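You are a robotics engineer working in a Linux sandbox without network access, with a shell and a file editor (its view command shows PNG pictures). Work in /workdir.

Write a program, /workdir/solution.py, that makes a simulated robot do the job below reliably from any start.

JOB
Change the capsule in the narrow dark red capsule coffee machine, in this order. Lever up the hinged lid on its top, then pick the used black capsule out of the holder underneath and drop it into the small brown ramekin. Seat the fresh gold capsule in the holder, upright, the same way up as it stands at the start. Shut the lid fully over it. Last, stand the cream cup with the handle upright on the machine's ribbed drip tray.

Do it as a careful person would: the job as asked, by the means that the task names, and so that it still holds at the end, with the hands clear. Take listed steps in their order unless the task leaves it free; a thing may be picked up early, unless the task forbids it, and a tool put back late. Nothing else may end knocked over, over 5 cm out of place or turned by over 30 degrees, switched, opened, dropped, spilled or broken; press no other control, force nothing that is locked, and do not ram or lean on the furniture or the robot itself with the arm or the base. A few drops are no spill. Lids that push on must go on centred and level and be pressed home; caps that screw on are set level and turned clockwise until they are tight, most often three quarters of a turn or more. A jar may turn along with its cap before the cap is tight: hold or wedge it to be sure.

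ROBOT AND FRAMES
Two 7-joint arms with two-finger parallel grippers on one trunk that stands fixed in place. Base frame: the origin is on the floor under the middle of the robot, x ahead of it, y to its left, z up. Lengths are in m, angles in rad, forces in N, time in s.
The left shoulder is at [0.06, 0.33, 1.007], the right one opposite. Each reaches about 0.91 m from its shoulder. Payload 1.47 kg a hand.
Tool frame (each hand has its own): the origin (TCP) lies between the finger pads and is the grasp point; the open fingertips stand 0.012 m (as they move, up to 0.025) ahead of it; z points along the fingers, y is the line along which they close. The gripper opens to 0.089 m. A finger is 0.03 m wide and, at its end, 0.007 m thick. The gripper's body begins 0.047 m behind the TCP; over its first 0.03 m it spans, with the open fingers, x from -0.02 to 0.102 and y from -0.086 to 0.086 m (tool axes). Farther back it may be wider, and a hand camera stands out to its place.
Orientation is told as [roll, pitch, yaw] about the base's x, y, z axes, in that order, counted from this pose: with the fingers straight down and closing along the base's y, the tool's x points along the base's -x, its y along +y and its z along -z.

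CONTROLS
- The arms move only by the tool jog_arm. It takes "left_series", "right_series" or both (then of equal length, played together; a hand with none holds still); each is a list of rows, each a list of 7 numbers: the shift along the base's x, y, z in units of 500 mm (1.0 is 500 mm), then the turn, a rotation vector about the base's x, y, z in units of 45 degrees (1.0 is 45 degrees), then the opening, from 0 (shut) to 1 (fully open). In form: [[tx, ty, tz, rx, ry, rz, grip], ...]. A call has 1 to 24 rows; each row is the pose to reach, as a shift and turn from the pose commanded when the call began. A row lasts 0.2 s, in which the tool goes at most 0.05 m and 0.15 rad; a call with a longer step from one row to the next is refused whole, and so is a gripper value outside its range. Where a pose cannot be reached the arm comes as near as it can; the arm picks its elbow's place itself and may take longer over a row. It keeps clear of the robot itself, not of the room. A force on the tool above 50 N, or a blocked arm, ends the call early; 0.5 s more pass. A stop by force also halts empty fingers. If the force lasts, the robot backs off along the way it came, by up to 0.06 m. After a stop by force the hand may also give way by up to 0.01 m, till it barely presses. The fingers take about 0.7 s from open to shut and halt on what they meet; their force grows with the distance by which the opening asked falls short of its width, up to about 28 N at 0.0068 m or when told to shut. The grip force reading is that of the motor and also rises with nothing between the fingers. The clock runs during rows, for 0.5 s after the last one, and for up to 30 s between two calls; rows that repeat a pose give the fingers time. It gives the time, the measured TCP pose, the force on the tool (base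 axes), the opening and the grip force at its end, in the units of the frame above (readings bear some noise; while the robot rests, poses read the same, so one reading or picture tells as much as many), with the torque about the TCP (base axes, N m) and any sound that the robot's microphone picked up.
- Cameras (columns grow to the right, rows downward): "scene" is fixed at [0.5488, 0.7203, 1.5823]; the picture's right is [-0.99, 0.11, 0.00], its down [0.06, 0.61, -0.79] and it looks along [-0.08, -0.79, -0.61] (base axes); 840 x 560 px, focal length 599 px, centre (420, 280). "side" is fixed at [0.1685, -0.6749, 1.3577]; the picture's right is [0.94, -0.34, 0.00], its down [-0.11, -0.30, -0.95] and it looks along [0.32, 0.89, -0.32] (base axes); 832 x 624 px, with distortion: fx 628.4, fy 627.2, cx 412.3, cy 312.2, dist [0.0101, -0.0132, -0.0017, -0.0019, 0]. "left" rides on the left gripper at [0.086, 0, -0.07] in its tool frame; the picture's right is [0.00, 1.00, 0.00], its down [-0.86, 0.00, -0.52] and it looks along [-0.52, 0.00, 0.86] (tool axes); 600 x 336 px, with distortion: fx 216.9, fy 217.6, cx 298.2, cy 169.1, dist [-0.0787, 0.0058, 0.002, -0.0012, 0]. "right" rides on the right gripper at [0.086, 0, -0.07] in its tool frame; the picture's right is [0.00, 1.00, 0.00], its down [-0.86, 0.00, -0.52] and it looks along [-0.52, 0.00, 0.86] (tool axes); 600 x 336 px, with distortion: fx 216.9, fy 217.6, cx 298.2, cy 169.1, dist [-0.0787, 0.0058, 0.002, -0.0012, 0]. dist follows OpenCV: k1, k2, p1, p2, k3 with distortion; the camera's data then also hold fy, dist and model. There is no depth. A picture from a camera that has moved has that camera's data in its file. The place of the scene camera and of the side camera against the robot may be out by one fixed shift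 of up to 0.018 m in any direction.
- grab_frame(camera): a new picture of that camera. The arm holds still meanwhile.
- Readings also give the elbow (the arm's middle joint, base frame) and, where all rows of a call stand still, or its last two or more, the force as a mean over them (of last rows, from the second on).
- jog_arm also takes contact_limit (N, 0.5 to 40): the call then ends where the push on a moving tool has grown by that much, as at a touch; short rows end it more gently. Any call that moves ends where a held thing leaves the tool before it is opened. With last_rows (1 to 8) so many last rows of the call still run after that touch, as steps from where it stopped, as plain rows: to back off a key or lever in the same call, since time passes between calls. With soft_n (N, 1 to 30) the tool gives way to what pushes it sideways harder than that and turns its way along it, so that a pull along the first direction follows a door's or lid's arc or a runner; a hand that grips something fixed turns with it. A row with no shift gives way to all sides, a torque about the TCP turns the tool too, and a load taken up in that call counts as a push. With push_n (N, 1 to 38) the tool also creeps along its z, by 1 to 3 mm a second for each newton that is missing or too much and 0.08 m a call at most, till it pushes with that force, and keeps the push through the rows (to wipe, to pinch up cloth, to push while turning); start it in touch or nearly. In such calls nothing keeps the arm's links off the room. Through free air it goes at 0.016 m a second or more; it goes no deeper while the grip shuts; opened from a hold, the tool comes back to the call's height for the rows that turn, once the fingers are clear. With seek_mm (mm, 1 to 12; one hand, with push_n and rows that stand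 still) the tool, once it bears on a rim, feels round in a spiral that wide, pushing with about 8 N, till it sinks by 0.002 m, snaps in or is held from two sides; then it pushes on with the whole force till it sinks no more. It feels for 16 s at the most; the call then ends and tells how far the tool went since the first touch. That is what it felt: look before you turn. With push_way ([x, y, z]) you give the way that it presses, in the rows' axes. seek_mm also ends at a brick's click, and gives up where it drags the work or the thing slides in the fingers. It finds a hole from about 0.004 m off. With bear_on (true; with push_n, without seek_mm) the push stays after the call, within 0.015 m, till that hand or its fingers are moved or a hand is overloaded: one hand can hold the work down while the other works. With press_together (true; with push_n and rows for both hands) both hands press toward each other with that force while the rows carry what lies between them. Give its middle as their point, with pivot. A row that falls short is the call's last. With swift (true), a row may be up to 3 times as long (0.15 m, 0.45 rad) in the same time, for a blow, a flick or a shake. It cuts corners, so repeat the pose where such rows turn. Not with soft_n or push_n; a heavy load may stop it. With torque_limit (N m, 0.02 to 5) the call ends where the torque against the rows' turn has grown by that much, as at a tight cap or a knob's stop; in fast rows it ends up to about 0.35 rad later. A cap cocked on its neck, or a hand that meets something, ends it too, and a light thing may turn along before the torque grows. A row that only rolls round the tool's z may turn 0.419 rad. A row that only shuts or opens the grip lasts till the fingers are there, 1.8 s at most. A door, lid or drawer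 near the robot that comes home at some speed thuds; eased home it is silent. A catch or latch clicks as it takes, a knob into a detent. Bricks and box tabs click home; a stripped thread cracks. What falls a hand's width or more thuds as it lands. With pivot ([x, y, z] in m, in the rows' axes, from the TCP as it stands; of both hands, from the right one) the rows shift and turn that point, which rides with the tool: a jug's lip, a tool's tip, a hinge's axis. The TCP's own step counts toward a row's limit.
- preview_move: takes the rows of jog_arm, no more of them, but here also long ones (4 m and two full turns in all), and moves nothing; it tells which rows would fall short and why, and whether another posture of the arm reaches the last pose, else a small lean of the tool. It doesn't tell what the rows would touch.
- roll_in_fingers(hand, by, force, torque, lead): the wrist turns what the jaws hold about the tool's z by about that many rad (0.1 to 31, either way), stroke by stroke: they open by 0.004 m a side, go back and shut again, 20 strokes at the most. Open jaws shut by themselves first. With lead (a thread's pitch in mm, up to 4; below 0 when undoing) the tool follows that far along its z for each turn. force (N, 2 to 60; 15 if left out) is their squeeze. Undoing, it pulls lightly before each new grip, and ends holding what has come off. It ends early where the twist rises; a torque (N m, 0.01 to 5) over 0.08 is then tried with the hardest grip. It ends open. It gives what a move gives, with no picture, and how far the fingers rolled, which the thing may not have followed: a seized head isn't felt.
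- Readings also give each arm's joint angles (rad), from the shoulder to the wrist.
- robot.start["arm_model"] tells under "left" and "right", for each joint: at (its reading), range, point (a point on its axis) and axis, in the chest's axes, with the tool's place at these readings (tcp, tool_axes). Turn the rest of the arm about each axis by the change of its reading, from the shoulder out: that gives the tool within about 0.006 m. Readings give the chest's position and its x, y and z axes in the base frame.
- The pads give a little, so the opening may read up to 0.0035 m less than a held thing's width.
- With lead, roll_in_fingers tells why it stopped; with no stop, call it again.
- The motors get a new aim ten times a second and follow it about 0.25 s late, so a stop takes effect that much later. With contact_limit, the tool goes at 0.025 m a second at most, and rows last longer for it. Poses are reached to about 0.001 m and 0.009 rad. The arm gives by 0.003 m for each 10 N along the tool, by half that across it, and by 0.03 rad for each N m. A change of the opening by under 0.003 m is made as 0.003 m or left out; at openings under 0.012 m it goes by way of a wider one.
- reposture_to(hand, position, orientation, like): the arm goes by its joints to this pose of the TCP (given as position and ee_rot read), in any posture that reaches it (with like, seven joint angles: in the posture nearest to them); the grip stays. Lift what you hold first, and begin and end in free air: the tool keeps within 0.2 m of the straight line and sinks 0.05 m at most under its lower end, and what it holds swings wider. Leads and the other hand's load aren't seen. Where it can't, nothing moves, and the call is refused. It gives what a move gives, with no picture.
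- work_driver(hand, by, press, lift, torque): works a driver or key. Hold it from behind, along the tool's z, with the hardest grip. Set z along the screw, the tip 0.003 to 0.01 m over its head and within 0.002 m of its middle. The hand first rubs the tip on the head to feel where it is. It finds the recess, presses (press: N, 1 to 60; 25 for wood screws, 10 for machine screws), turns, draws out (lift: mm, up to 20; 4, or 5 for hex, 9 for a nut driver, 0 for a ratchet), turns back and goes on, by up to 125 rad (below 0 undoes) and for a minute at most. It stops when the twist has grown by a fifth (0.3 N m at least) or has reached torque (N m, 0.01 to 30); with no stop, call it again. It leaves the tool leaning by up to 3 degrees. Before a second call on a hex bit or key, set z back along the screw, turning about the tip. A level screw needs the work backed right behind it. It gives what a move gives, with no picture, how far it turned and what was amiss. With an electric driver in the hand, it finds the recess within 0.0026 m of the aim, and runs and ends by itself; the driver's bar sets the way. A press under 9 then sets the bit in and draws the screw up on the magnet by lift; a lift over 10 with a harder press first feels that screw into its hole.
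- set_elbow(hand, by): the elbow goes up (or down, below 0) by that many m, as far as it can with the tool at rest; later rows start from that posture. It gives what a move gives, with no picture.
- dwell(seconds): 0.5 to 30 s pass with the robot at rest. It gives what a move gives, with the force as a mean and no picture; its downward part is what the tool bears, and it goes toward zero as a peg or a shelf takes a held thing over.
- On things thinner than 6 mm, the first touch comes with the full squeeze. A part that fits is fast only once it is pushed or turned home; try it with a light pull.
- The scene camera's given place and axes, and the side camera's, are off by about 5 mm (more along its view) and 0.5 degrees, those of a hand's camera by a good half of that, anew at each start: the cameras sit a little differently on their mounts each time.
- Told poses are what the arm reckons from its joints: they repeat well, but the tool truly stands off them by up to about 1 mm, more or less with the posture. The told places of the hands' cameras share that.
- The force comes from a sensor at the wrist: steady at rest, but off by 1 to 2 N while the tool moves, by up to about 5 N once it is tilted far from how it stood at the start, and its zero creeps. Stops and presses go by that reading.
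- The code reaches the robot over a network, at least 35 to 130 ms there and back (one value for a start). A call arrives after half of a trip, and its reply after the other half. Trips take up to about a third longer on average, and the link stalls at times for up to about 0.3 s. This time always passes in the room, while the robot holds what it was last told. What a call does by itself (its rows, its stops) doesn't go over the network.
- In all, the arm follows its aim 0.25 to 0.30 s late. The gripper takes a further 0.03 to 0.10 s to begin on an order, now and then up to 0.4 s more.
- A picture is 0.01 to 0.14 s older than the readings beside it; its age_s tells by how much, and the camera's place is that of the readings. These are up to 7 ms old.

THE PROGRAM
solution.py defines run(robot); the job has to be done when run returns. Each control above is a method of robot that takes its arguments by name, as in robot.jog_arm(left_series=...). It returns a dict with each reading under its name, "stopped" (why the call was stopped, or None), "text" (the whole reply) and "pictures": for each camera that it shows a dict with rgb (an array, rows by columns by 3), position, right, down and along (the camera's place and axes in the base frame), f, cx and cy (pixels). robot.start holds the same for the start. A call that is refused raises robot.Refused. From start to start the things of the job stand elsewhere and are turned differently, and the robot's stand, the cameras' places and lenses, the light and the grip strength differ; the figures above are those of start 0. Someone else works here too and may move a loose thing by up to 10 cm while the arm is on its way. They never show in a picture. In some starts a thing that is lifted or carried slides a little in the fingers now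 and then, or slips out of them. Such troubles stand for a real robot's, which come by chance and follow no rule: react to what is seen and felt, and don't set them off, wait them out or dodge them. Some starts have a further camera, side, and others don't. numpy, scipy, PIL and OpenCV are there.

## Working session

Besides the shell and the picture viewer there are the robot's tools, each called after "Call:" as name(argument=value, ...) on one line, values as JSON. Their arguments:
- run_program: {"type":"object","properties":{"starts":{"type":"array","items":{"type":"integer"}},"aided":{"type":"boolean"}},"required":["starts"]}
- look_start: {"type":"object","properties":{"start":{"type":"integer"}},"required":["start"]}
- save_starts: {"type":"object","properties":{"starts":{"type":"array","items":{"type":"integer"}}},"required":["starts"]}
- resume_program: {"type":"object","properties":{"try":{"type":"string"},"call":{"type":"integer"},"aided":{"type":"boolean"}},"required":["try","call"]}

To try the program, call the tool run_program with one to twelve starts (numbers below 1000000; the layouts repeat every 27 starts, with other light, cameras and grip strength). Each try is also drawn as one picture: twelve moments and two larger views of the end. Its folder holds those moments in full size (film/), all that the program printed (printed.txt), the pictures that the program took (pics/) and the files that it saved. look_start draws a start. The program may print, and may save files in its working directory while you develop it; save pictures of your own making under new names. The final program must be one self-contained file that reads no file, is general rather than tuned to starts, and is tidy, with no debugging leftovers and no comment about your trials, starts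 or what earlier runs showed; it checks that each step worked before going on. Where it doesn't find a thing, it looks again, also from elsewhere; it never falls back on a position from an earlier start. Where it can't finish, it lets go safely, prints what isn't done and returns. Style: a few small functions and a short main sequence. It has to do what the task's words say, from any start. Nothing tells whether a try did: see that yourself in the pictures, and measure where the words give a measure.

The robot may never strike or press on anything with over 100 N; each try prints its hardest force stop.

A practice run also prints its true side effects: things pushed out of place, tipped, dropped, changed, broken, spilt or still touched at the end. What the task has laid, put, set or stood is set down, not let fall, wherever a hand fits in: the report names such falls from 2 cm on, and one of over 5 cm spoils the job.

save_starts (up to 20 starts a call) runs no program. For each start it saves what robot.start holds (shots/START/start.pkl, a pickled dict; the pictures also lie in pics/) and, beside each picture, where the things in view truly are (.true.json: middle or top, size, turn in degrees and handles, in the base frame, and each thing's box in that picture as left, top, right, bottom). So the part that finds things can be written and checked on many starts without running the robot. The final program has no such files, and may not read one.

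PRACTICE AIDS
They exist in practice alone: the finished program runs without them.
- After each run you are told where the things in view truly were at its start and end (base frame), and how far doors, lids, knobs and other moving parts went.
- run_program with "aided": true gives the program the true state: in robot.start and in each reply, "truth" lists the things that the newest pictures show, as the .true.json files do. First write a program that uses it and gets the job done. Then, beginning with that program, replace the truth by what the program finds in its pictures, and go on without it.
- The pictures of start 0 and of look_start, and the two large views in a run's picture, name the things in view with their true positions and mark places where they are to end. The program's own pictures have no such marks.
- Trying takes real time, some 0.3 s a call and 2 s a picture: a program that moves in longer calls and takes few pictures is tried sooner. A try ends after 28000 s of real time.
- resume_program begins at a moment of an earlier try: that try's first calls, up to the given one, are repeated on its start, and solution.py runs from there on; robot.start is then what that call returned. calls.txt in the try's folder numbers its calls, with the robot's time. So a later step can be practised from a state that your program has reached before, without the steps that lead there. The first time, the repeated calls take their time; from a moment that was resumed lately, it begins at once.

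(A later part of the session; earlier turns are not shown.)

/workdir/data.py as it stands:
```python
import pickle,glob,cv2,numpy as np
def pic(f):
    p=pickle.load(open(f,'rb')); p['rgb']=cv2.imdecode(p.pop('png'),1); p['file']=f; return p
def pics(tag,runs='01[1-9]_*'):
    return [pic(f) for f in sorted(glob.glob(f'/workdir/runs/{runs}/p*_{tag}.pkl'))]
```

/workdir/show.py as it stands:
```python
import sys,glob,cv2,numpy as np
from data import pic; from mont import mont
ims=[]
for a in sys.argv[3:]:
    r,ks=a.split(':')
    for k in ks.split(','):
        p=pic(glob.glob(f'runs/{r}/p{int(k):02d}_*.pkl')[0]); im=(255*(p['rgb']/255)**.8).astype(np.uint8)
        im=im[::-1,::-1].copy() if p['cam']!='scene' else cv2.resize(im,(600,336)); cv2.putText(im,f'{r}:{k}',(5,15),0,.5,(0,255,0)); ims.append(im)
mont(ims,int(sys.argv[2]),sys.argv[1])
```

Call:
run_program(starts=[0,16,8,23,5,12], aided=true)

```text
start 0: the program ran to its end; ended at 265 s after 174 calls; force stops 0; side effects: none; picture: runs/016_start0/film.png
truly, at the start (base frame, m): capsule machine lid middle [0.673, 0.14, 1.097], turned to -0.0 degrees (shut 0.0, open 80.0); ramekin middle [0.475, 0.042, 0.881], turned 22.0 degrees; coffee capsule middle [0.51, 0.285, 0.877], turned 180.0 degrees; capsule holder top [0.685, 0.14, 1.065], turned -90.0 degrees; breakfast cup middle [0.478, -0.168, 0.898], turned 11.0 degrees; capsule machine drip tray top [0.672, 0.14, 0.88], turned -90.0 degrees
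truly, at the end (base frame, m): capsule machine lid middle [0.674, 0.141, 1.097], turned to -0.0 degrees (shut 0.0, open 80.0); coffee capsule middle [0.472, 0.039, 0.877], turned 174.0 degrees; ramekin middle [0.475, 0.042, 0.881], turned 22.0 degrees; coffee capsule middle [0.688, 0.141, 1.078], turned 176.0 degrees; capsule holder top [0.686, 0.141, 1.065], turned -90.0 degrees; breakfast cup middle [0.671, 0.154, 0.918], turned 53.0 degrees; capsule machine drip tray top [0.673, 0.141, 0.88], turned -90.0 degrees; capsule dish middle [0.55, 0.29, 0.871], turned 180.0 degrees
truly, parts that move: capsule machine lid turns from 0 (shut) to 80 (open) degrees: -0 at the start, -0 to 80 on the way, -0 at the end; coffee machine switch turns from -7 (shut) to 7 (open) degrees: -7 at the start, -7 to -7 on the way, -7 at the end; coffee machine lid turns from 0 (shut) to 100 (open) degrees: -0 at the start, -0 to -0 on the way, -0 at the end; capsule machine power switch turns from 0 (shut) to 50 (open) degrees: 0 at the start, 0 to 0.1 on the way, 0.1 at the end; candle drawer slides from 0 (shut) to 328 (open) mm: 0 at the start, 0 to 0 on the way, 0 at the end; long coffee button slides from 0 (shut) to 3 (open) mm: -0 at the start, -0 to -0 on the way, -0 at the end; kettle lid turns from 0 (shut) to 82 (open) degrees: -0 at the start, -0 to -0 on the way, -0 at the end; kettle switch turns from 0 (shut) to 14 (open) degrees: 0 at the start, 0 to 0 on the way, 0 at the end
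Done.
calls 174 previews 38 real 591

start 16: the program ran to its end; ended at 403 s after 274 calls; force stops 0; side effects: none; picture: runs/016_start16/film.png
truly, at the start (base frame, m): capsule machine lid middle [0.61, -0.412, 1.097], turned to -0.0 degrees (shut 0.0, open 80.0); ramekin middle [0.395, -0.421, 0.881], turned -108.0 degrees; coffee capsule middle [0.598, -0.194, 0.877], turned 135.0 degrees; capsule holder top [0.619, -0.421, 1.065], turned -135.0 degrees; breakfast cup middle [0.165, -0.546, 0.898], turned -58.0 degrees; capsule machine drip tray top [0.61, -0.412, 0.88], turned -135.0 degrees
truly, at the end (base frame, m): capsule machine lid middle [0.612, -0.414, 1.097], turned to -0.0 degrees (shut 0.0, open 80.0); coffee capsule middle [0.354, -0.41, 0.876], turned -12.0 degrees; ramekin middle [0.366, -0.41, 0.881], turned -103.0 degrees; coffee capsule middle [0.621, -0.423, 1.078], turned 131.0 degrees; capsule holder top [0.621, -0.423, 1.065], turned -135.0 degrees; breakfast cup middle [0.591, -0.411, 0.918], turned -140.0 degrees; capsule machine drip tray top [0.612, -0.413, 0.88], turned -135.0 degrees
truly, parts that move: capsule machine lid turns from 0 (shut) to 80 (open) degrees: -0 at the start, -0 to 79.1 on the way, -0 at the end; coffee machine switch turns from -7 (shut) to 7 (open) degrees: -7 at the start, -7 to -7 on the way, -7 at the end; kettle switch turns from 0 (shut) to 14 (open) degrees: 0 at the start, 0 to 0 on the way, 0 at the end; coffee machine lid turns from 0 (shut) to 100 (open) degrees: -0 at the start, -0 to -0 on the way, -0 at the end; kettle lid turns from 0 (shut) to 82 (open) degrees: -0 at the start, -0 to -0 on the way, -0 at the end; tea towel drawer slides from 0 (shut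) to 328 (open) mm: -0 at the start, -0 to -0 on the way, -0 at the end; long coffee button slides from 0 (shut) to 3 (open) mm: -0 at the start, -0 to -0 on the way, -0 at the end; espresso button slides from 0 (shut) to 3 (open) mm: -0 at the start, -0 to -0 on the way, -0 at the end
remove_used_capsule: the right arm was stopped on its way (stopped in row 5 (right hand): the held thing left the tool; the commanded pose is now the measured one)
remove_used_capsule: the right arm was stopped on its way (stopped in row 10 (right hand): the held thing left the tool; the commanded pose is now the measured one)
seat_fresh_capsule: the fresh capsule has been moved
Done.
calls 274 previews 58 real 942

start 8: the program ran to its end; ended at 279 s after 183 calls; force stops 1, the hardest at 50 N; side effects: none; picture: runs/016_start8/film.png
truly, at the start (base frame, m): capsule machine lid middle [0.673, 0.09, 1.097], turned to -0.0 degrees (shut 0.0, open 80.0); ramekin middle [0.53, 0.031, 0.881], turned -100.0 degrees; coffee capsule middle [0.51, 0.235, 0.877], turned 180.0 degrees; capsule holder top [0.685, 0.09, 1.065], turned -90.0 degrees; breakfast cup middle [0.505, -0.27, 0.898], turned 129.0 degrees; capsule machine drip tray top [0.672, 0.09, 0.88], turned -90.0 degrees
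truly, at the end (base frame, m): capsule machine lid middle [0.673, 0.091, 1.097], turned to -0.0 degrees (shut 0.0, open 80.0); coffee capsule middle [0.518, 0.096, 0.877], turned -173.0 degrees; ramekin middle [0.522, 0.098, 0.881], turned -99.0 degrees; coffee capsule middle [0.687, 0.091, 1.078], turned -178.0 degrees; capsule holder top [0.685, 0.091, 1.065], turned -90.0 degrees; breakfast cup middle [0.642, 0.094, 0.918], turned 161.0 degrees; capsule machine drip tray top [0.672, 0.091, 0.88], turned -90.0 degrees; capsule dish middle [0.55, 0.24, 0.871], turned 180.0 degrees
truly, parts that move: capsule machine lid turns from 0 (shut) to 80 (open) degrees: -0 at the start, -0 to 79.6 on the way, -0 at the end; coffee machine switch turns from -7 (shut) to 7 (open) degrees: -7 at the start, -7 to -7 on the way, -7 at the end; coffee machine lid turns from 0 (shut) to 100 (open) degrees: -0 at the start, -0 to -0 on the way, -0 at the end; kettle lid turns from 0 (shut) to 82 (open) degrees: -0 at the start, -0 to -0 on the way, -0 at the end; kettle switch turns from 0 (shut) to 14 (open) degrees: 0 at the start, 0 to 0 on the way, 0 at the end; tea towel drawer slides from 0 (shut) to 328 (open) mm: -0 at the start, -0 to -0 on the way, -0 at the end; capsule machine power switch turns from 0 (shut) to 50 (open) degrees: 0 at the start, 0 to 0.1 on the way, 0.1 at the end; long coffee button slides from 0 (shut) to 3 (open) mm: -0 at the start, -0 to -0 on the way, -0 at the end
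Done.
calls 183 previews 40 real 628

start 23: the program ran to its end; ended at 417 s after 280 calls; force stops 0; side effects: none; picture: runs/016_start23/film.png
truly, at the start (base frame, m): capsule machine lid middle [0.723, 0.09, 1.097], turned to -0.0 degrees (shut 0.0, open 80.0); ramekin middle [0.756, -0.042, 0.881], turned -155.0 degrees; coffee capsule middle [0.56, 0.235, 0.877], turned 180.0 degrees; capsule holder top [0.735, 0.09, 1.065], turned -90.0 degrees; breakfast cup middle [0.517, -0.179, 0.898], turned 165.0 degrees; capsule machine drip tray top [0.722, 0.09, 0.88], turned -90.0 degrees
truly, at the end (base frame, m): capsule machine lid middle [0.724, 0.09, 1.097], turned to -0.0 degrees (shut 0.0, open 80.0); coffee capsule middle [0.729, -0.021, 0.876], turned -118.0 degrees; ramekin middle [0.728, -0.033, 0.881], turned -154.0 degrees; coffee capsule middle [0.739, 0.09, 1.078], turned 180.0 degrees; capsule holder top [0.737, 0.09, 1.065], turned -90.0 degrees; breakfast cup middle [0.694, 0.089, 0.918], turned -172.0 degrees; capsule machine drip tray top [0.724, 0.091, 0.88], turned -90.0 degrees
truly, parts that move: capsule machine lid turns from 0 (shut) to 80 (open) degrees: -0 at the start, -0 to 80 on the way, -0 at the end; coffee machine switch turns from -7 (shut) to 7 (open) degrees: -7 at the start, -7 to -7 on the way, -7 at the end; coffee machine lid turns from 0 (shut) to 100 (open) degrees: -0 at the start, -0 to -0 on the way, -0 at the end; capsule machine power switch turns from 0 (shut) to 50 (open) degrees: 0 at the start, 0 to 0.1 on the way, 0.1 at the end; candle drawer slides from 0 (shut) to 328 (open) mm: 0 at the start, 0 to 0 on the way, 0 at the end; long coffee button slides from 0 (shut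) to 3 (open) mm: -0 at the start, -0 to -0 on the way, -0 at the end; kettle lid turns from 0 (shut) to 82 (open) degrees: -0 at the start, -0 to -0 on the way, -0 at the end; kettle switch turns from 0 (shut) to 14 (open) degrees: 0 at the start, 0 to 0 on the way, 0 at the end
remove_used_capsule: the left arm was stopped on its way (stopped in row 18 (left hand): the held thing left the tool; the commanded pose is now the measured one)
remove_used_capsule: the fingers have missed
remove_used_capsule: the fingers have missed
Done.
calls 280 previews 68 real 841

start 5: the program ran to its end; ended at 337 s after 212 calls; force stops 0; side effects: capsule tipped; picture: runs/016_start5/film.png
truly, at the start (base frame, m): capsule machine lid middle [0.723, 0.09, 1.097], turned to -0.0 degrees (shut 0.0, open 80.0); ramekin middle [0.53, 0.043, 0.881], turned 25.0 degrees; coffee capsule middle [0.56, 0.235, 0.877], turned 180.0 degrees; capsule holder top [0.735, 0.09, 1.065], turned -90.0 degrees; breakfast cup middle [0.602, -0.391, 0.898], turned -166.0 degrees; capsule machine drip tray top [0.722, 0.09, 0.88], turned -90.0 degrees
truly, at the end (base frame, m): capsule machine lid middle [0.774, 0.09, 1.147], turned to 79.8 degrees (shut 0.0, open 80.0); coffee capsule middle [0.533, 0.043, 0.877], turned 179.0 degrees; ramekin middle [0.53, 0.043, 0.881], turned 25.0 degrees; coffee capsule middle [0.614, 0.112, 0.872], turned -82.0 degrees; capsule holder top [0.736, 0.091, 1.065], turned -90.0 degrees; breakfast cup middle [0.602, -0.391, 0.898], turned -166.0 degrees; capsule machine drip tray top [0.723, 0.091, 0.88], turned -90.0 degrees
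truly, parts that move: capsule machine lid turns from 0 (shut) to 80 (open) degrees: -0 at the start, -0 to 80 on the way, 79.8 at the end; kettle lid turns from 0 (shut) to 82 (open) degrees: -0 at the start, -0 to -0 on the way, -0 at the end; coffee machine switch turns from -7 (shut) to 7 (open) degrees: -7 at the start, -7 to -7 on the way, -7 at the end; kettle switch turns from 0 (shut) to 14 (open) degrees: 0 at the start, 0 to 0 on the way, 0 at the end; coffee machine lid turns from 0 (shut) to 100 (open) degrees: -0 at the start, -0 to -0 on the way, -0 at the end; tea towel drawer slides from 0 (shut) to 328 (open) mm: -0 at the start, -0 to -0 on the way, -0 at the end; capsule machine power switch turns from 0 (shut) to 50 (open) degrees: 0 at the start, 0 to 0.1 on the way, 0.1 at the end; long coffee button slides from 0 (shut) to 3 (open) mm: -0 at the start, -0 to -0 on the way, -0 at the end
seat_fresh_capsule: the left arm was stopped on its way (stopped in row 6 (left hand): the held thing left the tool; the commanded pose is now the measured one)
seat_fresh_capsule: the fresh capsule is out of reach
seat_fresh_capsule: the fresh capsule is out of reach
seat_fresh_capsule: the fresh capsule is out of reach
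seat_fresh_capsule: the fresh capsule is out of reach
seat_fresh_capsule: the fresh capsule is out of reach
seat_fresh_capsule: the fresh capsule is out of reach
Not done: seat fresh capsule, shut lid, serve cup
calls 212 previews 51 real 728

start 12: the program ran to its end; ended at 270 s after 179 calls; force stops 0; side effects: none; picture: runs/016_start12/film.png
truly, at the start (base frame, m): capsule machine lid middle [0.673, 0.04, 1.097], turned to -0.0 degrees (shut 0.0, open 80.0); ramekin middle [0.588, -0.124, 0.881], turned 103.0 degrees; coffee capsule middle [0.51, 0.185, 0.877], turned 180.0 degrees; capsule holder top [0.685, 0.04, 1.065], turned -90.0 degrees; breakfast cup middle [0.459, -0.128, 0.898], turned -110.0 degrees; capsule machine drip tray top [0.672, 0.04, 0.88], turned -90.0 degrees
truly, at the end (base frame, m): capsule machine lid middle [0.673, 0.043, 1.097], turned to -0.0 degrees (shut 0.0, open 80.0); coffee capsule middle [0.584, -0.123, 0.877], turned -174.0 degrees; ramekin middle [0.588, -0.124, 0.881], turned 103.0 degrees; coffee capsule middle [0.687, 0.043, 1.078], turned 176.0 degrees; capsule holder top [0.685, 0.043, 1.065], turned -91.0 degrees; breakfast cup middle [0.66, 0.029, 0.918], turned -86.0 degrees; capsule machine drip tray top [0.672, 0.043, 0.88], turned -91.0 degrees; blender lid middle [0.77, 0.34, 1.222], turned -90.0 degrees
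truly, parts that move: capsule machine lid turns from 0 (shut) to 80 (open) degrees: -0 at the start, -0 to 80 on the way, -0 at the end; capsule machine power switch turns from 0 (shut) to 50 (open) degrees: 0 at the start, 0 to 0.1 on the way, 0.1 at the end; long coffee button slides from 0 (shut) to 3 (open) mm: -0 at the start, -0 to -0 on the way, -0 at the end; coffee machine switch turns from -7 (shut) to 7 (open) degrees: -7 at the start, -7 to -7 on the way, -7 at the end; coffee machine lid turns from 0 (shut) to 100 (open) degrees: -0 at the start, -0 to -0 on the way, -0 at the end; espresso button slides from 0 (shut) to 3 (open) mm: -0 at the start, -0 to -0 on the way, -0 at the end; candle drawer slides from 0 (shut) to 328 (open) mm: 0 at the start, 0 to 0 on the way, 0 at the end; blender speed dial turns from 0 (shut) to 120 (open) degrees: 0 at the start, 0 to 0 on the way, 0 at the end
Done.
calls 179 previews 39 real 578
```

```bash
cd /workdir
grep -n -B4 -A42 "left the tool" runs/016_start5/log.txt | cut -c1-250 | head -70
```

```text
101-    SHOWS fresh capsule True 0.94
102-93 155.3 jog l touch<pick_up [0.5589 0.2352 0.9027] F [0.2 0.  0.5] o 0 g 0.0403 q [ 0.8 -0.  -0.6  2.5 -0.5  0.2 -2.6]   
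103-94 156.5 jog l fingers<grip [0.5589 0.2351 0.9028] F [ 0.2 -0.1  0.7] o 0 g 0.0275 q [ 0.8 -0.  -0.6  2.5 -0.5  0.2 -2.6]   gold[0.56,0.235,0.878]/0/180.0
104-95 157.6 jog l pick_up<seat_fresh_capsule [0.5588 0.2353 0.9173] F [0.3 0.1 0.4] o 0 g 0.0275 q [ 0.8 -0.1 -0.6  2.5 -0.5  0.2 -2.6]   gold[0.56,0.235,0.892]/0/180.0
105:96 159.3 jog l lower_into_holder<seat_fresh_capsule [0.6237 0.1196 0.9302] F [ 0.3 -0.2  0.4] o 0 g 0.0 q [ 0.8  0.2 -0.5  2.1 -0.2  0.4 -2.5] STOP 6 (left hand): the held thing left the tool  gold[0.613,0.11,0.873]/109/-82.0
106:    STUCK the left arm was stopped on its way (stopped in row 6 (left hand): the held thing left the tool; the commanded pose is now the measured one)
107-97 160.9 jog l let_go [0.5935 0.1197 0.982 ] F [0.4 0.2 0.8] o 0 g 0.0 q [ 0.9  0.1 -0.5  2.1 -0.4  0.5 -2.5]   gold[0.614,0.112,0.872]/108/-82.0
108-98 162.0 jog l withdraw<let_go [0.5865 0.1198 1.0601] F [0.3 0.  0.3] o 0 g 0.0 q [ 0.9 -0.  -0.5  2.  -0.3  0.7 -2.5]   
109-100 164.5 jog l withdraw<let_go [0.3302 0.2796 1.25  ] F [ 0.  -0.2 -0.7] o 0 g 0.0 q [ 0.9 -0.5 -0.4  1.6 -0.2  2.  -2.4]   
110-101 165.9 jog l survey<look_round [0.3304 0.2797 1.25  ] F [-0.2 -0.1 -0.1] o 1 g 0.0887 q [ 0.9 -0.5 -0.4  1.6 -0.2  2.  -2.4]   
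111-102 pic 21 left survey<look_round 
112-103 pic 22 right survey<look_round 
113-104 pic 23 scene survey<look_round 
114-    AFAR err [ 1.5 -1. ] 0.0
115-    LOC dish 3 err [3.5 0.9] 0.49
116-    LOC cup 3 err [1.4 0.8] 0.42
117-    LOC ramekin 3 err [2.2 0.3] 0.64
118-106 175.6 jog l look_into_holder<seat_fresh_capsule [0.7053 0.0898 1.1748] F [0.4 0.7 0.3] o 0 g 0.0887 q [ 0.8  0.5 -0.5  1.1  0.1  1.2 -2.8]   
119-107 pic 24 left look_into_holder<seat_fresh_capsule 
120-    FIT holder err [ 0.5 -1. ] -0.4 0.36
121-    HOLDER None
122-    LOC fresh capsule 3 err [4.6 0.8] 1.36
123-109 178.3 jog l withdraw<find [0.5876 0.0907 1.1743] F [0.2 0.1 0.6] o 1 g 0.0887 q [ 1.   0.  -0.5  1.6 -0.3  1.1 -2.6]   
124-111 180.8 jog l withdraw<find [0.3307 0.2799 1.2491] F [-0.1 -0.5 -0.4] o 0 g 0.0887 q [ 0.9 -0.6 -0.4  1.6 -0.2  2.  -2.4]   
125-112 183.8 jog l find<seat_fresh_capsule [0.6257 0.1645 0.9608] F [-0.9  1.   0.5] o 1 g 0.0887 q [ 0.7  0.5 -0.6  1.5  0.6  1.3 -1.8]   
126-113 pic 25 left find<seat_fresh_capsule 
127-    LOC fresh capsule 1 err [0.7 1.8] 0.91
128-    ATT fresh capsule err [2.7 1.3] 10.0 {'centre': [0.614, 0.112, 0.872], 'yaw': -82.0, 'tilt': 108, 'foot_top_z': [0.851, 0.893]}
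129-    STUCK the fresh capsule is out of reach
130-114 185.9 jog l withdraw<let_go [0.5875 0.1636 1.0606] F [-0.7  0.3  0.2] o 0 g 0.0887 q [ 0.7  0.3 -0.7  1.5  0.4  1.4 -1.6]   
131-116 189.0 jog l withdraw<let_go [0.3301 0.2794 1.2488] F [ 0.  -0.2 -0.3] o 0 g 0.0887 q [ 1.  -0.6 -0.4  1.6 -0.2  2.  -2.4]   
132-117 190.2 jog l survey<look_round [0.3313 0.3799 1.2491] F [-0.2 -0.4  0. ] o 0 g 0.0887 q [ 1.  -0.7 -0.5  1.6 -0.4  2.1 -2.6]   
133-118 191.4 jog r survey<look_round [ 0.3301 -0.1798  1.2501] F [ 0.  -0.4  0.2] o 0 g 0.0887 q [-0.1 -0.4  0.4  1.6  0.2  2.  -2.6]   
134-119 pic 26 left survey<look_round 
135-120 pic 27 right survey<look_round 
136-121 pic 28 scene survey<look_round 
137-    AFAR err [ 1.5 -1. ] 0.0
138-    LOC dish 3 err [3.5 0.9] 0.5
139-    LOC cup 3 err [0.4 3.8] 0.42
140-    LOC ramekin 3 err [1.2 0.3] 0.64
141-122 200.2 jog r withdraw<look_into_holder [ 0.3299 -0.1799  1.2501] F [-0.5 -0.2  0.1] o 0 g 0.0887 q [-0.1 -0.4  0.4  1.6  0.2  2.  -2.6]   
142-124 201.5 jog r withdraw<look_into_holder [ 0.33   -0.2805  1.2504] F [-0.4  0.1  0.4] o 0 g 0.0887 q [-0.2 -0.5  0.2  1.6  0.1  2.  -2.8]   
143-126 204.7 jog l look_into_holder<seat_fresh_capsule [0.7059 0.0907 1.1739] F [ 0.1 -0.4  0.3] o 0 g 0.0887 q [ 0.9  0.5 -0.7  1.   0.2  1.2 -2.9]   
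144-127 pic 29 left look_into_holder<seat_fresh_capsule 
145-    FIT holder err [ 1. -1.] -0.4 0.36
146-    HOLDER None
147-    LOC fresh capsule 3 err [ 5.1 -0.2] 1.36
148-129 206.7 jog l withdraw<find [0.5878 0.0899 1.1733] F [ 0.3 -0.3  0.2] o 0 g 0.0887 q [ 1.3  0.  -0.8  1.6 -0.3  1.1 -2.6]   
```

```bash
cd /workdir && awk '/left the tool/{f=1} f' runs/016_start23/log.txt | grep -v "survey\|AFAR\|LOC dish\|LOC cup 3\|LOC ramekin 3\|withdraw\|look_into\|FIT" | cut -c1-250 | head -70
```

```text
74 123.5 jog l drop_in_ramekin<remove_used_capsule [ 0.7035 -0.0352  0.9488] F [-0.2  0.1  0.8] o 1 g 0.0 q [ 0.6  0.7 -0.1  1.1 -0.   0.9 -2.8] STOP 18 (left hand): the held thing left the tool  amekin[0.719,-0.034,0.881]/0/-154.0 used[0.571,-0.079,
    STUCK the left arm was stopped on its way (stopped in row 18 (left hand): the held thing left the tool; the commanded pose is now the measured one)
75 125.1 jog l let_go [ 0.6832 -0.0298  1.0038] F [-0.4  0.2 -0.1] o 1 g 0.0 q [ 0.6  0.6 -0.1  1.2 -0.1  1.  -2.8]   used[0.57,-0.078,0.873]/180/29.0
    HOLDER None
91 152.3 jog r find<lies_in_ramekin [ 0.6842 -0.0382  1.03  ] F [-0.9  0.7 -0.5] o 0 g 0.0887 q [ 0.1  0.6  0.6  1.2 -0.5  1.2 -2.6]   
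92 pic 17 right find<lies_in_ramekin 
    LOC ramekin 1 err [1.7 0.1] 0.43
    SHOWS used capsule False 0.0
    LOC used capsule 3 err [ 4.8 -6.4] 1.13
95 155.1 jog r find<remove_used_capsule [ 0.6001 -0.0795  0.9716] F [-0.6 -0.5 -0.5] o 0 g 0.0887 q [-0.1  0.5  0.6  1.5 -0.3  1.3 -2.7]   
96 pic 18 right find<remove_used_capsule 
    LOC used capsule 1 err [1.9 4.6] 1.0
    ATT used capsule err [8.4 1.6] None {'centre': [0.57, -0.078, 0.873], 'yaw': 29.0, 'tilt': 180, 'foot_top_z': [0.86, 0.887]}
98 157.9 jog r pick_up<remove_used_capsule [ 0.5767 -0.0754  0.9301] F [-1.2  0.9  0.5] o 0 g 0.0395 q [-0.   0.2  0.6  2.1 -0.8  0.5 -2. ]   
99 pic 19 right pick_up<remove_used_capsule 
    SHOWS used capsule True 1.0
100 159.9 jog r touch<pick_up [ 0.5775 -0.076   0.9145] F [-0.7  0.5 -0.4] o 0 g 0.0395 q [-0.   0.2  0.6  2.1 -0.8  0.5 -1.9] STOP 6 (right hand): touch  used[0.57,-0.077,0.873]/180/29.0
101 160.7 jog r pick_up<remove_used_capsule [ 0.5772 -0.076   0.9167] F [-1.   0.7 -0.6] o 0 g 0.0395 q [-0.   0.2  0.6  2.1 -0.8  0.5 -1.9]   
102 162.0 jog r fingers<grip [ 0.577  -0.0758  0.9169] F [-0.6  0.9 -0.3] o 0 g 0.0 q [-0.   0.2  0.6  2.1 -0.8  0.5 -1.9]   
    STUCK the fingers have missed
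103 163.6 jog r let_go [ 0.5467 -0.0735  0.9681] F [-0.4  0.3 -0.3] o 0 g 0.0 q [-0.1  0.   0.6  2.2 -0.6  0.6 -2.1]   
    HOLDER None
123 190.6 jog r find<lies_in_ramekin [ 0.6961 -0.0384  1.0296] F [-0.9  0.3 -0.2] o 0 g 0.0887 q [ 0.2  0.6  0.3  1.1 -0.3  1.2 -2.7]   
124 pic 24 right find<lies_in_ramekin 
    LOC ramekin 1 err [1.7 1.1] 0.42
    SHOWS used capsule False 0.0
    LOC used capsule 3 err [ 3.5 -7. ] 1.12
127 193.8 jog r find<remove_used_capsule [ 0.5985 -0.0795  0.971 ] F [-0.4  0.2 -0.6] o 0 g 0.0887 q [ 0.1  0.4  0.4  1.5 -0.2  1.2 -2.8]   
128 pic 25 right find<remove_used_capsule 
    LOC used capsule 1 err [2.5 3. ] 1.0
    ATT used capsule err [9.  2.5] None {'centre': [0.57, -0.077, 0.873], 'yaw': 29.0, 'tilt': 180, 'foot_top_z': [0.86, 0.887]}
130 197.6 jog r pick_up<remove_used_capsule [ 0.5772 -0.0744  0.9286] F [-0.7  0.5 -0.5] o 0 g 0.0395 q [ 0.2  0.2  0.3  2.1 -0.7  0.5 -2. ]   
131 pic 26 right pick_up<remove_used_capsule 
    SHOWS used capsule True 1.0
132 199.6 jog r touch<pick_up [ 0.5766 -0.0745  0.9143] F [-1.   0.6  0.1] o 0 g 0.0395 q [ 0.2  0.2  0.3  2.1 -0.7  0.5 -2. ] STOP 6 (right hand): touch  used[0.57,-0.077,0.874]/178/29.0
133 200.4 jog r pick_up<remove_used_capsule [ 0.5764 -0.0745  0.9162] F [-1.   0.1 -0.5] o 0 g 0.0395 q [ 0.2  0.2  0.3  2.1 -0.7  0.5 -2. ]   used[0.57,-0.076,0.873]/180/29.0
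134 201.6 jog r fingers<grip [ 0.5765 -0.0747  0.9164] F [-0.7  0.1 -0.5] o 0 g 0.0 q [ 0.2  0.2  0.3  2.1 -0.7  0.5 -2. ]   
    STUCK the fingers have missed
135 203.2 jog r let_go [ 0.5463 -0.0728  0.9679] F [-0.8  0.3 -0.8] o 0 g 0.0 q [ 0.2  0.   0.4  2.2 -0.6  0.6 -2.1]   
    HOLDER None
155 232.3 jog r find<lies_in_ramekin [ 0.6972 -0.0362  1.0304] F [-0.3  0.3  0.3] o 0 g 0.0887 q [ 0.4  0.6  0.2  1.1 -0.2  1.2 -2.8]   
156 pic 31 right find<lies_in_ramekin 
    LOC ramekin 1 err [2.7 0.1] 0.44
    SHOWS used capsule False 0.0
    LOC used capsule 3 err [ 2.3 -3.4] 1.21
159 234.7 jog r find<remove_used_capsule [ 0.5972 -0.0741  0.9717] F [-0.2 -0.2  0.2] o 0 g 0.0887 q [ 0.3  0.4  0.2  1.5 -0.1  1.2 -2.8]   
160 pic 32 right find<remove_used_capsule 
    LOC used capsule 1 err [1.3 2.6] 1.0
    ATT used capsule err [8.3 2.6] None {'centre': [0.57, -0.076, 0.873], 'yaw': 29.0, 'tilt': 180, 'foot_top_z': [0.86, 0.887]}
162 237.7 jog r pick_up<remove_used_capsule [ 0.577  -0.0731  0.9295] F [-1.2  0.7 -0.1] o 0 g 0.0401 q [ 0.4  0.2  0.2  2.1 -0.7  0.5 -2. ]   
163 pic 33 right pick_up<remove_used_capsule 
    SHOWS used capsule True 1.0
164 239.9 jog r touch<pick_up [ 0.5768 -0.0735  0.9032] F [-0.4  0.1 -0.2] o 0 g 0.0401 q [ 0.4  0.2  0.1  2.1 -0.7  0.5 -2. ]   used[0.57,-0.075,0.873]/180/29.0
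165 240.9 jog r fingers<grip [ 0.5769 -0.0737  0.9033] F [-0.4  0.4 -0.1] o 0 g 0.0352 q [ 0.4  0.2  0.1  2.1 -0.7  0.5 -2. ]   used[0.57,-0.073,0.874]/179/31.0
166 241.9 jog r pick_up<remove_used_capsule [ 0.5773 -0.0729  0.9182] F [-0.9  0.4 -0.4] o 0 g 0.0352 q [ 0.4  0.2  0.1  2.1 -0.7  0.5 -2. ]   used[0.57,-0.073,0.889]/179/31.0
168 244.4 jog r drop_in_ramekin<remove_used_capsule [ 0.7259 -0.0344  0.9495] F [-1.1  0.5 -0.7] o 0 g 0.0352 q [ 0.3  0.7  0.2  1.1 -0.4  1.  -2.4]   amekin[0.728,-0.033,0.881]/0/-154.0 used[0.712,-0.033,0.922]/163/30.0
169 pic 34 right drop_in_ramekin<remove_used_capsule 
    LOC ramekin 1 err [ 1.7 -0. ] 0.29
170 246.7 jog r touch<drop_in_ramekin [ 0.7341 -0.0343  0.9241] F [-0.9  0.4  0. ] o 0 g 0.0352 q [ 0.3  0.8  0.2  1.1 -0.4  1.  -2.4]   used[0.72,-0.033,0.897]/163/29.0
171 pic 35 right drop_in_ramekin<remove_used_capsule used[0.72,-0.033,0.897]/163/30.0
    SHOWS ramekin True 0.28
172 247.9 jog r fingers<release [ 0.7335 -0.0336  0.9242] F [-1.1  0.7 -0.2] o 0 g 0.0395 q [ 0.3  0.8  0.2  1.1 -0.4  1.  -2.4]   used[0.729,-0.021,0.876]/108/-118.0
173 249.9 jog r drop_in_ramekin<remove_used_capsule [ 0.6341 -0.0341  0.9805] F [-0.4  0.3 -0.1] o 0 g 0.0395 q [ 0.3  0.4  0.3  1.6 -0.4  0.9 -2.3]   
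176 251.4 jog r find<lies_in_ramekin [ 0.6982 -0.037   1.0288] F [-1.2  0.3  0.3] o 1 g 0.0887 q [ 0.3  0.6  0.3  1.1 -0.3  1.2 -2.7]   
177 pic 36 right find<lies_in_ramekin 
    LOC ramekin 1 err [ 2.7 -0. ] 0.44
    SHOWS used capsule True 0.58
    HOLDER None
    LOC fresh capsule 3 err [-5.2 -2.6] 1.11
191 276.0 jog l find<seat_fresh_capsule [0.5778 0.2787 0.9608] F [0.7 0.1 0.8] o 1 g 0.0887 q [ 0.6  0.3 -0.7  1.7  0.4  1.3 -2.2]   
```

```bash
cd /workdir && grep -n -B3 -A3 "left the tool" runs/016_start16/log.txt | cut -c1-330; awk '/left the tool/{f=1} f' runs/016_start16/log.txt | grep "ATT\|LOC used\|LOC fresh\|SHOWS\|grip\|STUCK\|HOLDER\|UPRI" | cut -c1-250; grep "left the tool" runs/016_start23/log.txt | cut -c150-400; grep -B3 -A3 "50 N" runs/016_start8/log.txt | cut -c1-300
```

```text
67-63 104.9 jog r touch<take_from_holder [ 0.619  -0.4202  1.1075] F [-0.8  0.   0.8] o 0 g 0.04 q [ 0.4 -0.  -0.5  1.8 -0.4  1.  -2.2] STOP 7 (right hand): touch  ne lid78.6
68-64 106.5 jog r take_from_holder<remove_used_capsule [ 0.6191 -0.4202  1.1087] F [-0.4  0.1 -0.1] o 0 g 0.04 q [ 0.4 -0.  -0.5  1.8 -0.4  1.  -2.2]   
69-65 107.8 jog r fingers<grip [ 0.6191 -0.4202  1.1086] F [-0.3  0.1 -0.1] o 0 g 0.024 q [ 0.4 -0.  -0.5  1.8 -0.4  1.  -2.2]   used[0.621,-0.422,1.079]/0/135.0
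70:66 109.0 jog r take_from_holder<remove_used_capsule [ 0.6094 -0.4097  1.1358] F [-0.5  0.4  0.1] o 1 g 0.0 q [ 0.4 -0.  -0.4  1.8 -0.4  1.1 -2.2] STOP 5 (right hand): the held thing left the tool  used[0.621,-0.424,1.078]/0/134.0
71:    STUCK the right arm was stopped on its way (stopped in row 5 (right hand): the held thing left the tool; the commanded pose is now the measured one)
72-67 110.7 jog r let_go [ 0.588 -0.389  1.188] F [-0.2  0.   0. ] o 0 g 0.0 q [ 0.5 -0.1 -0.4  1.7 -0.4  1.2 -2.2]   
73-68 112.1 jog r withdraw<let_go [ 0.514  -0.3149  1.1875] F [-0.3  0.  -0.1] o 0 g 0.0 q [ 0.5 -0.3 -0.2  1.8 -0.5  1.4 -2. ]   
74-70 114.4 jog r withdraw<let_go [ 0.3301 -0.2795  1.2499] F [ 0.1 -0.3 -0.2] o 0 g 0.0 q [ 0.7 -0.5 -0.3  1.6 -0.1  2.  -2.5]   
--
88-79 130.2 jog r touch<take_from_holder [ 0.6181 -0.4202  1.1077] F [-0.6 -0.1  1. ] o 1 g 0.04 q [ 0.4 -0.  -0.5  1.8 -0.4  1.  -2.2] STOP 7 (right hand): touch  
89-80 131.8 jog r take_from_holder<remove_used_capsule [ 0.6192 -0.4204  1.1075] F [-0.5 -0.1  0.4] o 1 g 0.04 q [ 0.4 -0.  -0.5  1.8 -0.4  1.  -2.2]   
90-81 132.9 jog r fingers<grip [ 0.619  -0.4206  1.1079] F [-0.3  0.1  0.5] o 1 g 0.0243 q [ 0.4 -0.  -0.5  1.8 -0.4  1.  -2.2]   used[0.621,-0.423,1.079]/0/134.0
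91:82 135.5 jog r take_from_holder<remove_used_capsule [ 0.5529 -0.3535  1.1339] F [-0.1  0.1 -0.1] o 1 g 0.0 q [ 0.5 -0.2 -0.3  1.9 -0.5  1.2 -2. ] STOP 10 (right hand): the held thing left the tool ['heard: thud'] used[0.498,-0.354,0.893]/112/115.0
92:    STUCK the right arm was stopped on its way (stopped in row 10 (right hand): the held thing left the tool; the commanded pose is now the measured one)
93-83 137.1 jog r let_go [ 0.5312 -0.3323  1.1858] F [-0.5 -0.1 -0.1] o 1 g 0.0 q [ 0.5 -0.3 -0.3  1.8 -0.5  1.3 -2. ]   used[0.5,-0.344,0.872]/109/155.0
94-84 137.9 jog r withdraw<let_go [ 0.514  -0.3147  1.1859] F [-0.3  0.   0.1] o 0 g 0.0 q [ 0.5 -0.3 -0.2  1.9 -0.5  1.4 -2. ]   
95-86 140.4 jog r withdraw<let_go [ 0.3297 -0.28    1.25  ] F [-0.2 -0.3 -0.2] o 0 g 0.0 q [ 0.7 -0.5 -0.3  1.6 -0.2  2.  -2.5]   
    STUCK the right arm was stopped on its way (stopped in row 5 (right hand): the held thing left the tool; the commanded pose is now the measured one)
    HOLDER used capsule
81 132.9 jog r fingers<grip [ 0.619  -0.4206  1.1079] F [-0.3  0.1  0.5] o 1 g 0.0243 q [ 0.4 -0.  -0.5  1.8 -0.4  1.  -2.2]   used[0.621,-0.423,1.079]/0/134.0
    STUCK the right arm was stopped on its way (stopped in row 10 (right hand): the held thing left the tool; the commanded pose is now the measured one)
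    HOLDER None
    SHOWS used capsule False 0.0
    LOC used capsule 3 err [14.8  8.3] 0.8
    LOC used capsule 1 err [ 4.2 -0.9] 0.75
    ATT used capsule err [1.7 2.1] 20.0 {'centre': [0.5, -0.344, 0.872], 'yaw': 155.0, 'tilt': 109, 'foot_top_z': [0.846, 0.899]}
    SHOWS used capsule True 0.94
111 168.9 jog r fingers<grip [ 0.4899 -0.346   0.8891] F [-0.5 -0.3 -0.3] o 1 g 0.0349 q [ 1.3 -0.7 -1.3  2.5 -1.   0.7 -2.9]   used[0.499,-0.343,0.872]/109/155.0
    SHOWS ramekin True 0.25
    SHOWS used capsule True 0.64
    HOLDER None
    LOC fresh capsule 3 err [-0.8  2.4] 1.11
    LOC fresh capsule 1 err [-2.3 -1.9] 1.0
    ATT fresh capsule err [-0.3  0.1] None {'centre': [0.598, -0.194, 0.877], 'yaw': 135.0, 'tilt': 0, 'foot_top_z': [0.864, 0.891]}
    SHOWS fresh capsule False -0.74
    STUCK the fresh capsule has been moved
    HOLDER None
    LOC fresh capsule 3 err [-5.1  0.3] 1.09
    LOC fresh capsule 1 err [-0.8 -4. ] 0.88
    ATT fresh capsule err [ 0.2 -1. ] None {'centre': [0.649, -0.238, 0.877], 'yaw': 133.0, 'tilt': 0, 'foot_top_z': [0.864, 0.891]}
    SHOWS fresh capsule True 0.93
164 246.6 jog r fingers<grip [ 0.6474 -0.2375  0.904 ] F [-0.6 -0.1  2.2] o 1 g 0.0269 q [ 0.5  0.3 -0.3  1.9 -0.6  0.7 -1.7]   gold[0.648,-0.239,0.878]/0/133.0
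    HOLDER fresh capsule
    UPRIGHT True 0.81
    SHOWS cup False 0.02
    SHOWS cup True 0.33
232 341.7 jog r fingers<grip [ 0.1135 -0.538   0.9357] F [-0.4 -1.   1.4] o 1 g 0.0077 q [-0.5 -1.3 -0.7  2.8 -0.6  1.5 -2.5]   st cup[0.167,-0.546,0.899]/1/-58.0
    SHOWS cup False 0.02
    SHOWS cup False 0.02
    SHOWS cup True 0.51
264 389.8 jog r fingers<grip [ 0.5414 -0.2718  0.9352] F [-0.8  0.5  0.7] o 1 g 0.0109 q [ 0.3  0.   0.1  2.3 -1.2  1.  -1.2]   st cup[0.496,-0.31,0.899]/2/-167.0
    SHOWS cup True 0.58
 18 (left hand): the held thing left the tool  amekin[0.719,-0.034,0.881]/0/-154.0 used[0.571,-0.079,0.874]/179/30.0
e)
134 205.9 jog l shut_lid [0.6045 0.0959 1.1008] F [ 4.4  2.5 16.7] o 0 g 0.0099 q [ 2.4 -0.7 -1.8  2.4  0.  -1.2 -2.3]   ne lid2.0
135 206.7 jog l shut_lid [0.6046 0.0959 1.1003] F [ 4.2  2.4 20.9] o 0 g 0.0099 q [ 2.4 -0.7 -1.8  2.4  0.  -1.2 -2.3]   ne lid1.9
136 207.5 jog l shut_lid [0.6046 0.0959 1.0996] F [ 4.   4.4 27.5] o 0 g 0.0099 q [ 2.5 -0.8 -1.8  2.4 -0.  -1.2 -2.3]   ne lid1.6
137 208.5 jog l shut_lid [0.6037 0.094  1.0966] F [-0.1 -0.6  2.9] o 0 g 0.0099 q [ 2.5 -0.8 -1.9  2.4 -0.  -1.2 -2.4] STOP 1 (left hand): the force on the tool passed its limit at 50 N (the readings are from after the stop) ['heard: click'] ne lid-0.0 gold[0.686,0.09,1.078]/0/-178.0 holder[0.685,0.
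138 209.5 jog l shut_lid [0.6039 0.0948 1.0975] F [ 1.3 -3.7  3.8] o 0 g 0.0099 q [ 2.4 -0.7 -1.8  2.4  0.1 -1.1 -2.3]   gold[0.686,0.091,1.078]/0/-178.0
139 211.3 jog l fingers<release_bar [0.6039 0.0948 1.0975] F [-0.2  0.4  1.3] o 0 g 0.0319 q [ 2.4 -0.7 -1.8  2.4  0.1 -1.1 -2.3]   
140 212.9 jog l release_bar<shut_lid [0.5411 0.1277 1.0939] F [-0.2  0.3  1.3] o 0 g 0.0319 q [ 2.1 -0.6 -1.6  2.7  0.1 -1.2 -2.2]   
```

```bash
cd /workdir && python3 show.py v/a.png 3 016_start5:21,23,25 016_start23:18,19,34,35,36 016_start16:18; grep -h "FIT\|HANDLE\|LID\|SHOWS cup\|UPRI" runs/016_*/log.txt | sort | awk '{$1=$1};1' | tr '\n' ';' | sed 's/FIT //g; s/err //g'
```

```text
front [ 0.5 -0.5] 0.0 0.41;front [ 0.5 -1. ] -0.4 0.45;front [-0. -0.5] 0.2 0.41;front [-0. -0.5] 0.2 0.42;front [-0. 1.] -0.4 0.44;front [-0.5 0. ] -0.4 0.42;front [-0.5 3. ] -1.1 0.41;front [-0.5 3.5] -0.5 0.38;front [-0.5 -1.5] 0.2 0.35;front [-1. 4.] -0.5 0.49;front [-1.5 0. ] 0.0 0.42;front [-1.5 1.5] -0.8 0.43;front [-1.5 2.5] -0.1 0.47;front [-1.5 4. ] -0.1 0.39;front [-1.5 -1.5] -0.8 0.4;front [-2. -1.5] -0.4 0.42;front [-2. 2.] -0.4 0.34;front [-2. 2.] 0.2 0.47;front [-2. 3.] -0.1 0.49;front [-2. 3.] -0.1 0.5;front [-2.5 0. ] -0.4 0.42;front [-2.5 -1.5] -0.4 0.33;front [-2.5 -1.5] 0.0 0.41;front [-3. 0.5] -0.8 0.4;front [-3. -0.5] -0.4 0.4;front [-3. -1.] -0.4 0.41;front [-3.5 1. ] -0.4 0.42;front [0. 4.] -0.5 0.39;front [1. 0.5] 0.0 0.33;front [1. 0.5] 0.0 0.38;front [1. 0.] -0.4 0.39;front [1. 0.] 0.4 0.39;front [1. 1.] 0.0 0.4;front [1.5 0.5] 0.0 0.39;holder [ 0. -0.5] -0.4 0.36;holder [ 0. -0.5] -0.4 0.37;holder [ 0. -0.5] -0.8 0.37;holder [ 0. -1.] -0.4 0.38;holder [ 0. -1.] -0.8 0.4;holder [ 0.5 -1. ] -0.4 0.36;holder [ 0.5 -1. ] -0.4 0.37;holder [ 1. -1.] -0.4 0.36;holder [ 1.5 -1. ] -0.4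 0.35;holder [-0. -0.5] -0.4 0.36;holder [-0. -0.5] -0.4 0.37;holder [-0.5 0. ] 0.0 0.37;holder [-0.5 -0.5] -0.4 0.37;holder [-1. 0.5] -0.4 0.37;holder [-1. 1.5] -0.1 0.44;holder [-1. 1.5] -0.1 0.44;holder [-1. 1.5] -0.1 0.45;holder [-1. 1.5] -0.1 0.46;holder [-1. 1.5] 0.2 0.45;holder [-1. -0.5] -0.4 0.4;holder [-1. -0.5] -0.8 0.39;holder [-1. 1.] -0.8 0.37;holder [-1.5 1.5] -0.1 0.44;holder [-1.5 -0.5] -0.8 0.39;holder [0. 0.5] -0.1 0.4;holder [0.5 1. ] -0.4 0.38;holder [0.5 1. ] -0.4 0.4;holder [0.5 1. ] -1.1 0.36;holder [0.5 1. ] 0.0 0.35;holder [1. 1.] 0.0 0.37;holder [1.5 0. ] -0.4 0.36;holder [1.5 1. ] 0.0 0.36;holder [2.5 0.5] 0.0 0.34;holder [3. 1.5] -0.8 0.3;HANDLE 12 11.0;HANDLE 129 129.0;HANDLE 129 129.0;HANDLE 165 165.0;HANDLE 165 165.0;HANDLE 195 -166.0;HANDLE 201 -160.0;HANDLE 249 -110.0;HANDLE 249 -110.0;HANDLE 300 -58.0;HANDLE 300 -58.0;HANDLE 9 11.0;LID 1 -0.0;LID 1 -0.0;LID 1 -0.0;LID 1 -0.0;LID 1 -0.0;LID 1 -0.0;LID 1 -0.0;LID 1 -0.0;LID 1 -0.0;LID 1 -0.0;LID 1 -0.0;LID 1 -0.0;LID 1 -0.0;LID 1 -0.0;LID 1 -0.0;LID 1 -0.0;LID 1 -0.0;LID 1 -0.0;LID 1 -0.0;LID 1 -0.0;LID 2 -0.0;LID 2 -0.0;LID 4 -0.0;LID 74 79.5;LID 74 79.8;LID 75 78.6;LID 76 79.5;LID 77 78.7;LID 78 79.8;LID 80 79.8;LID 80 79.8;LID 80 79.8;LID 80 79.8;LID 80 79.9;SHOWS cup False -0.01;SHOWS cup False -0.01;SHOWS cup False -0.01;SHOWS cup False 0.0;SHOWS cup False 0.02;SHOWS cup False 0.02;SHOWS cup False 0.02;SHOWS cup True 0.31;SHOWS cup True 0.33;SHOWS cup True 0.33;SHOWS cup True 0.36;SHOWS cup True 0.37;SHOWS cup True 0.51;SHOWS cup True 0.51;SHOWS cup True 0.57;SHOWS cup True 0.57;SHOWS cup True 0.57;SHOWS cup True 0.58;UPRIGHT True 0.77;UPRIGHT True 0.78;UPRIGHT True 0.81;UPRIGHT True 0.81;UPRIGHT True 0.82;
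```

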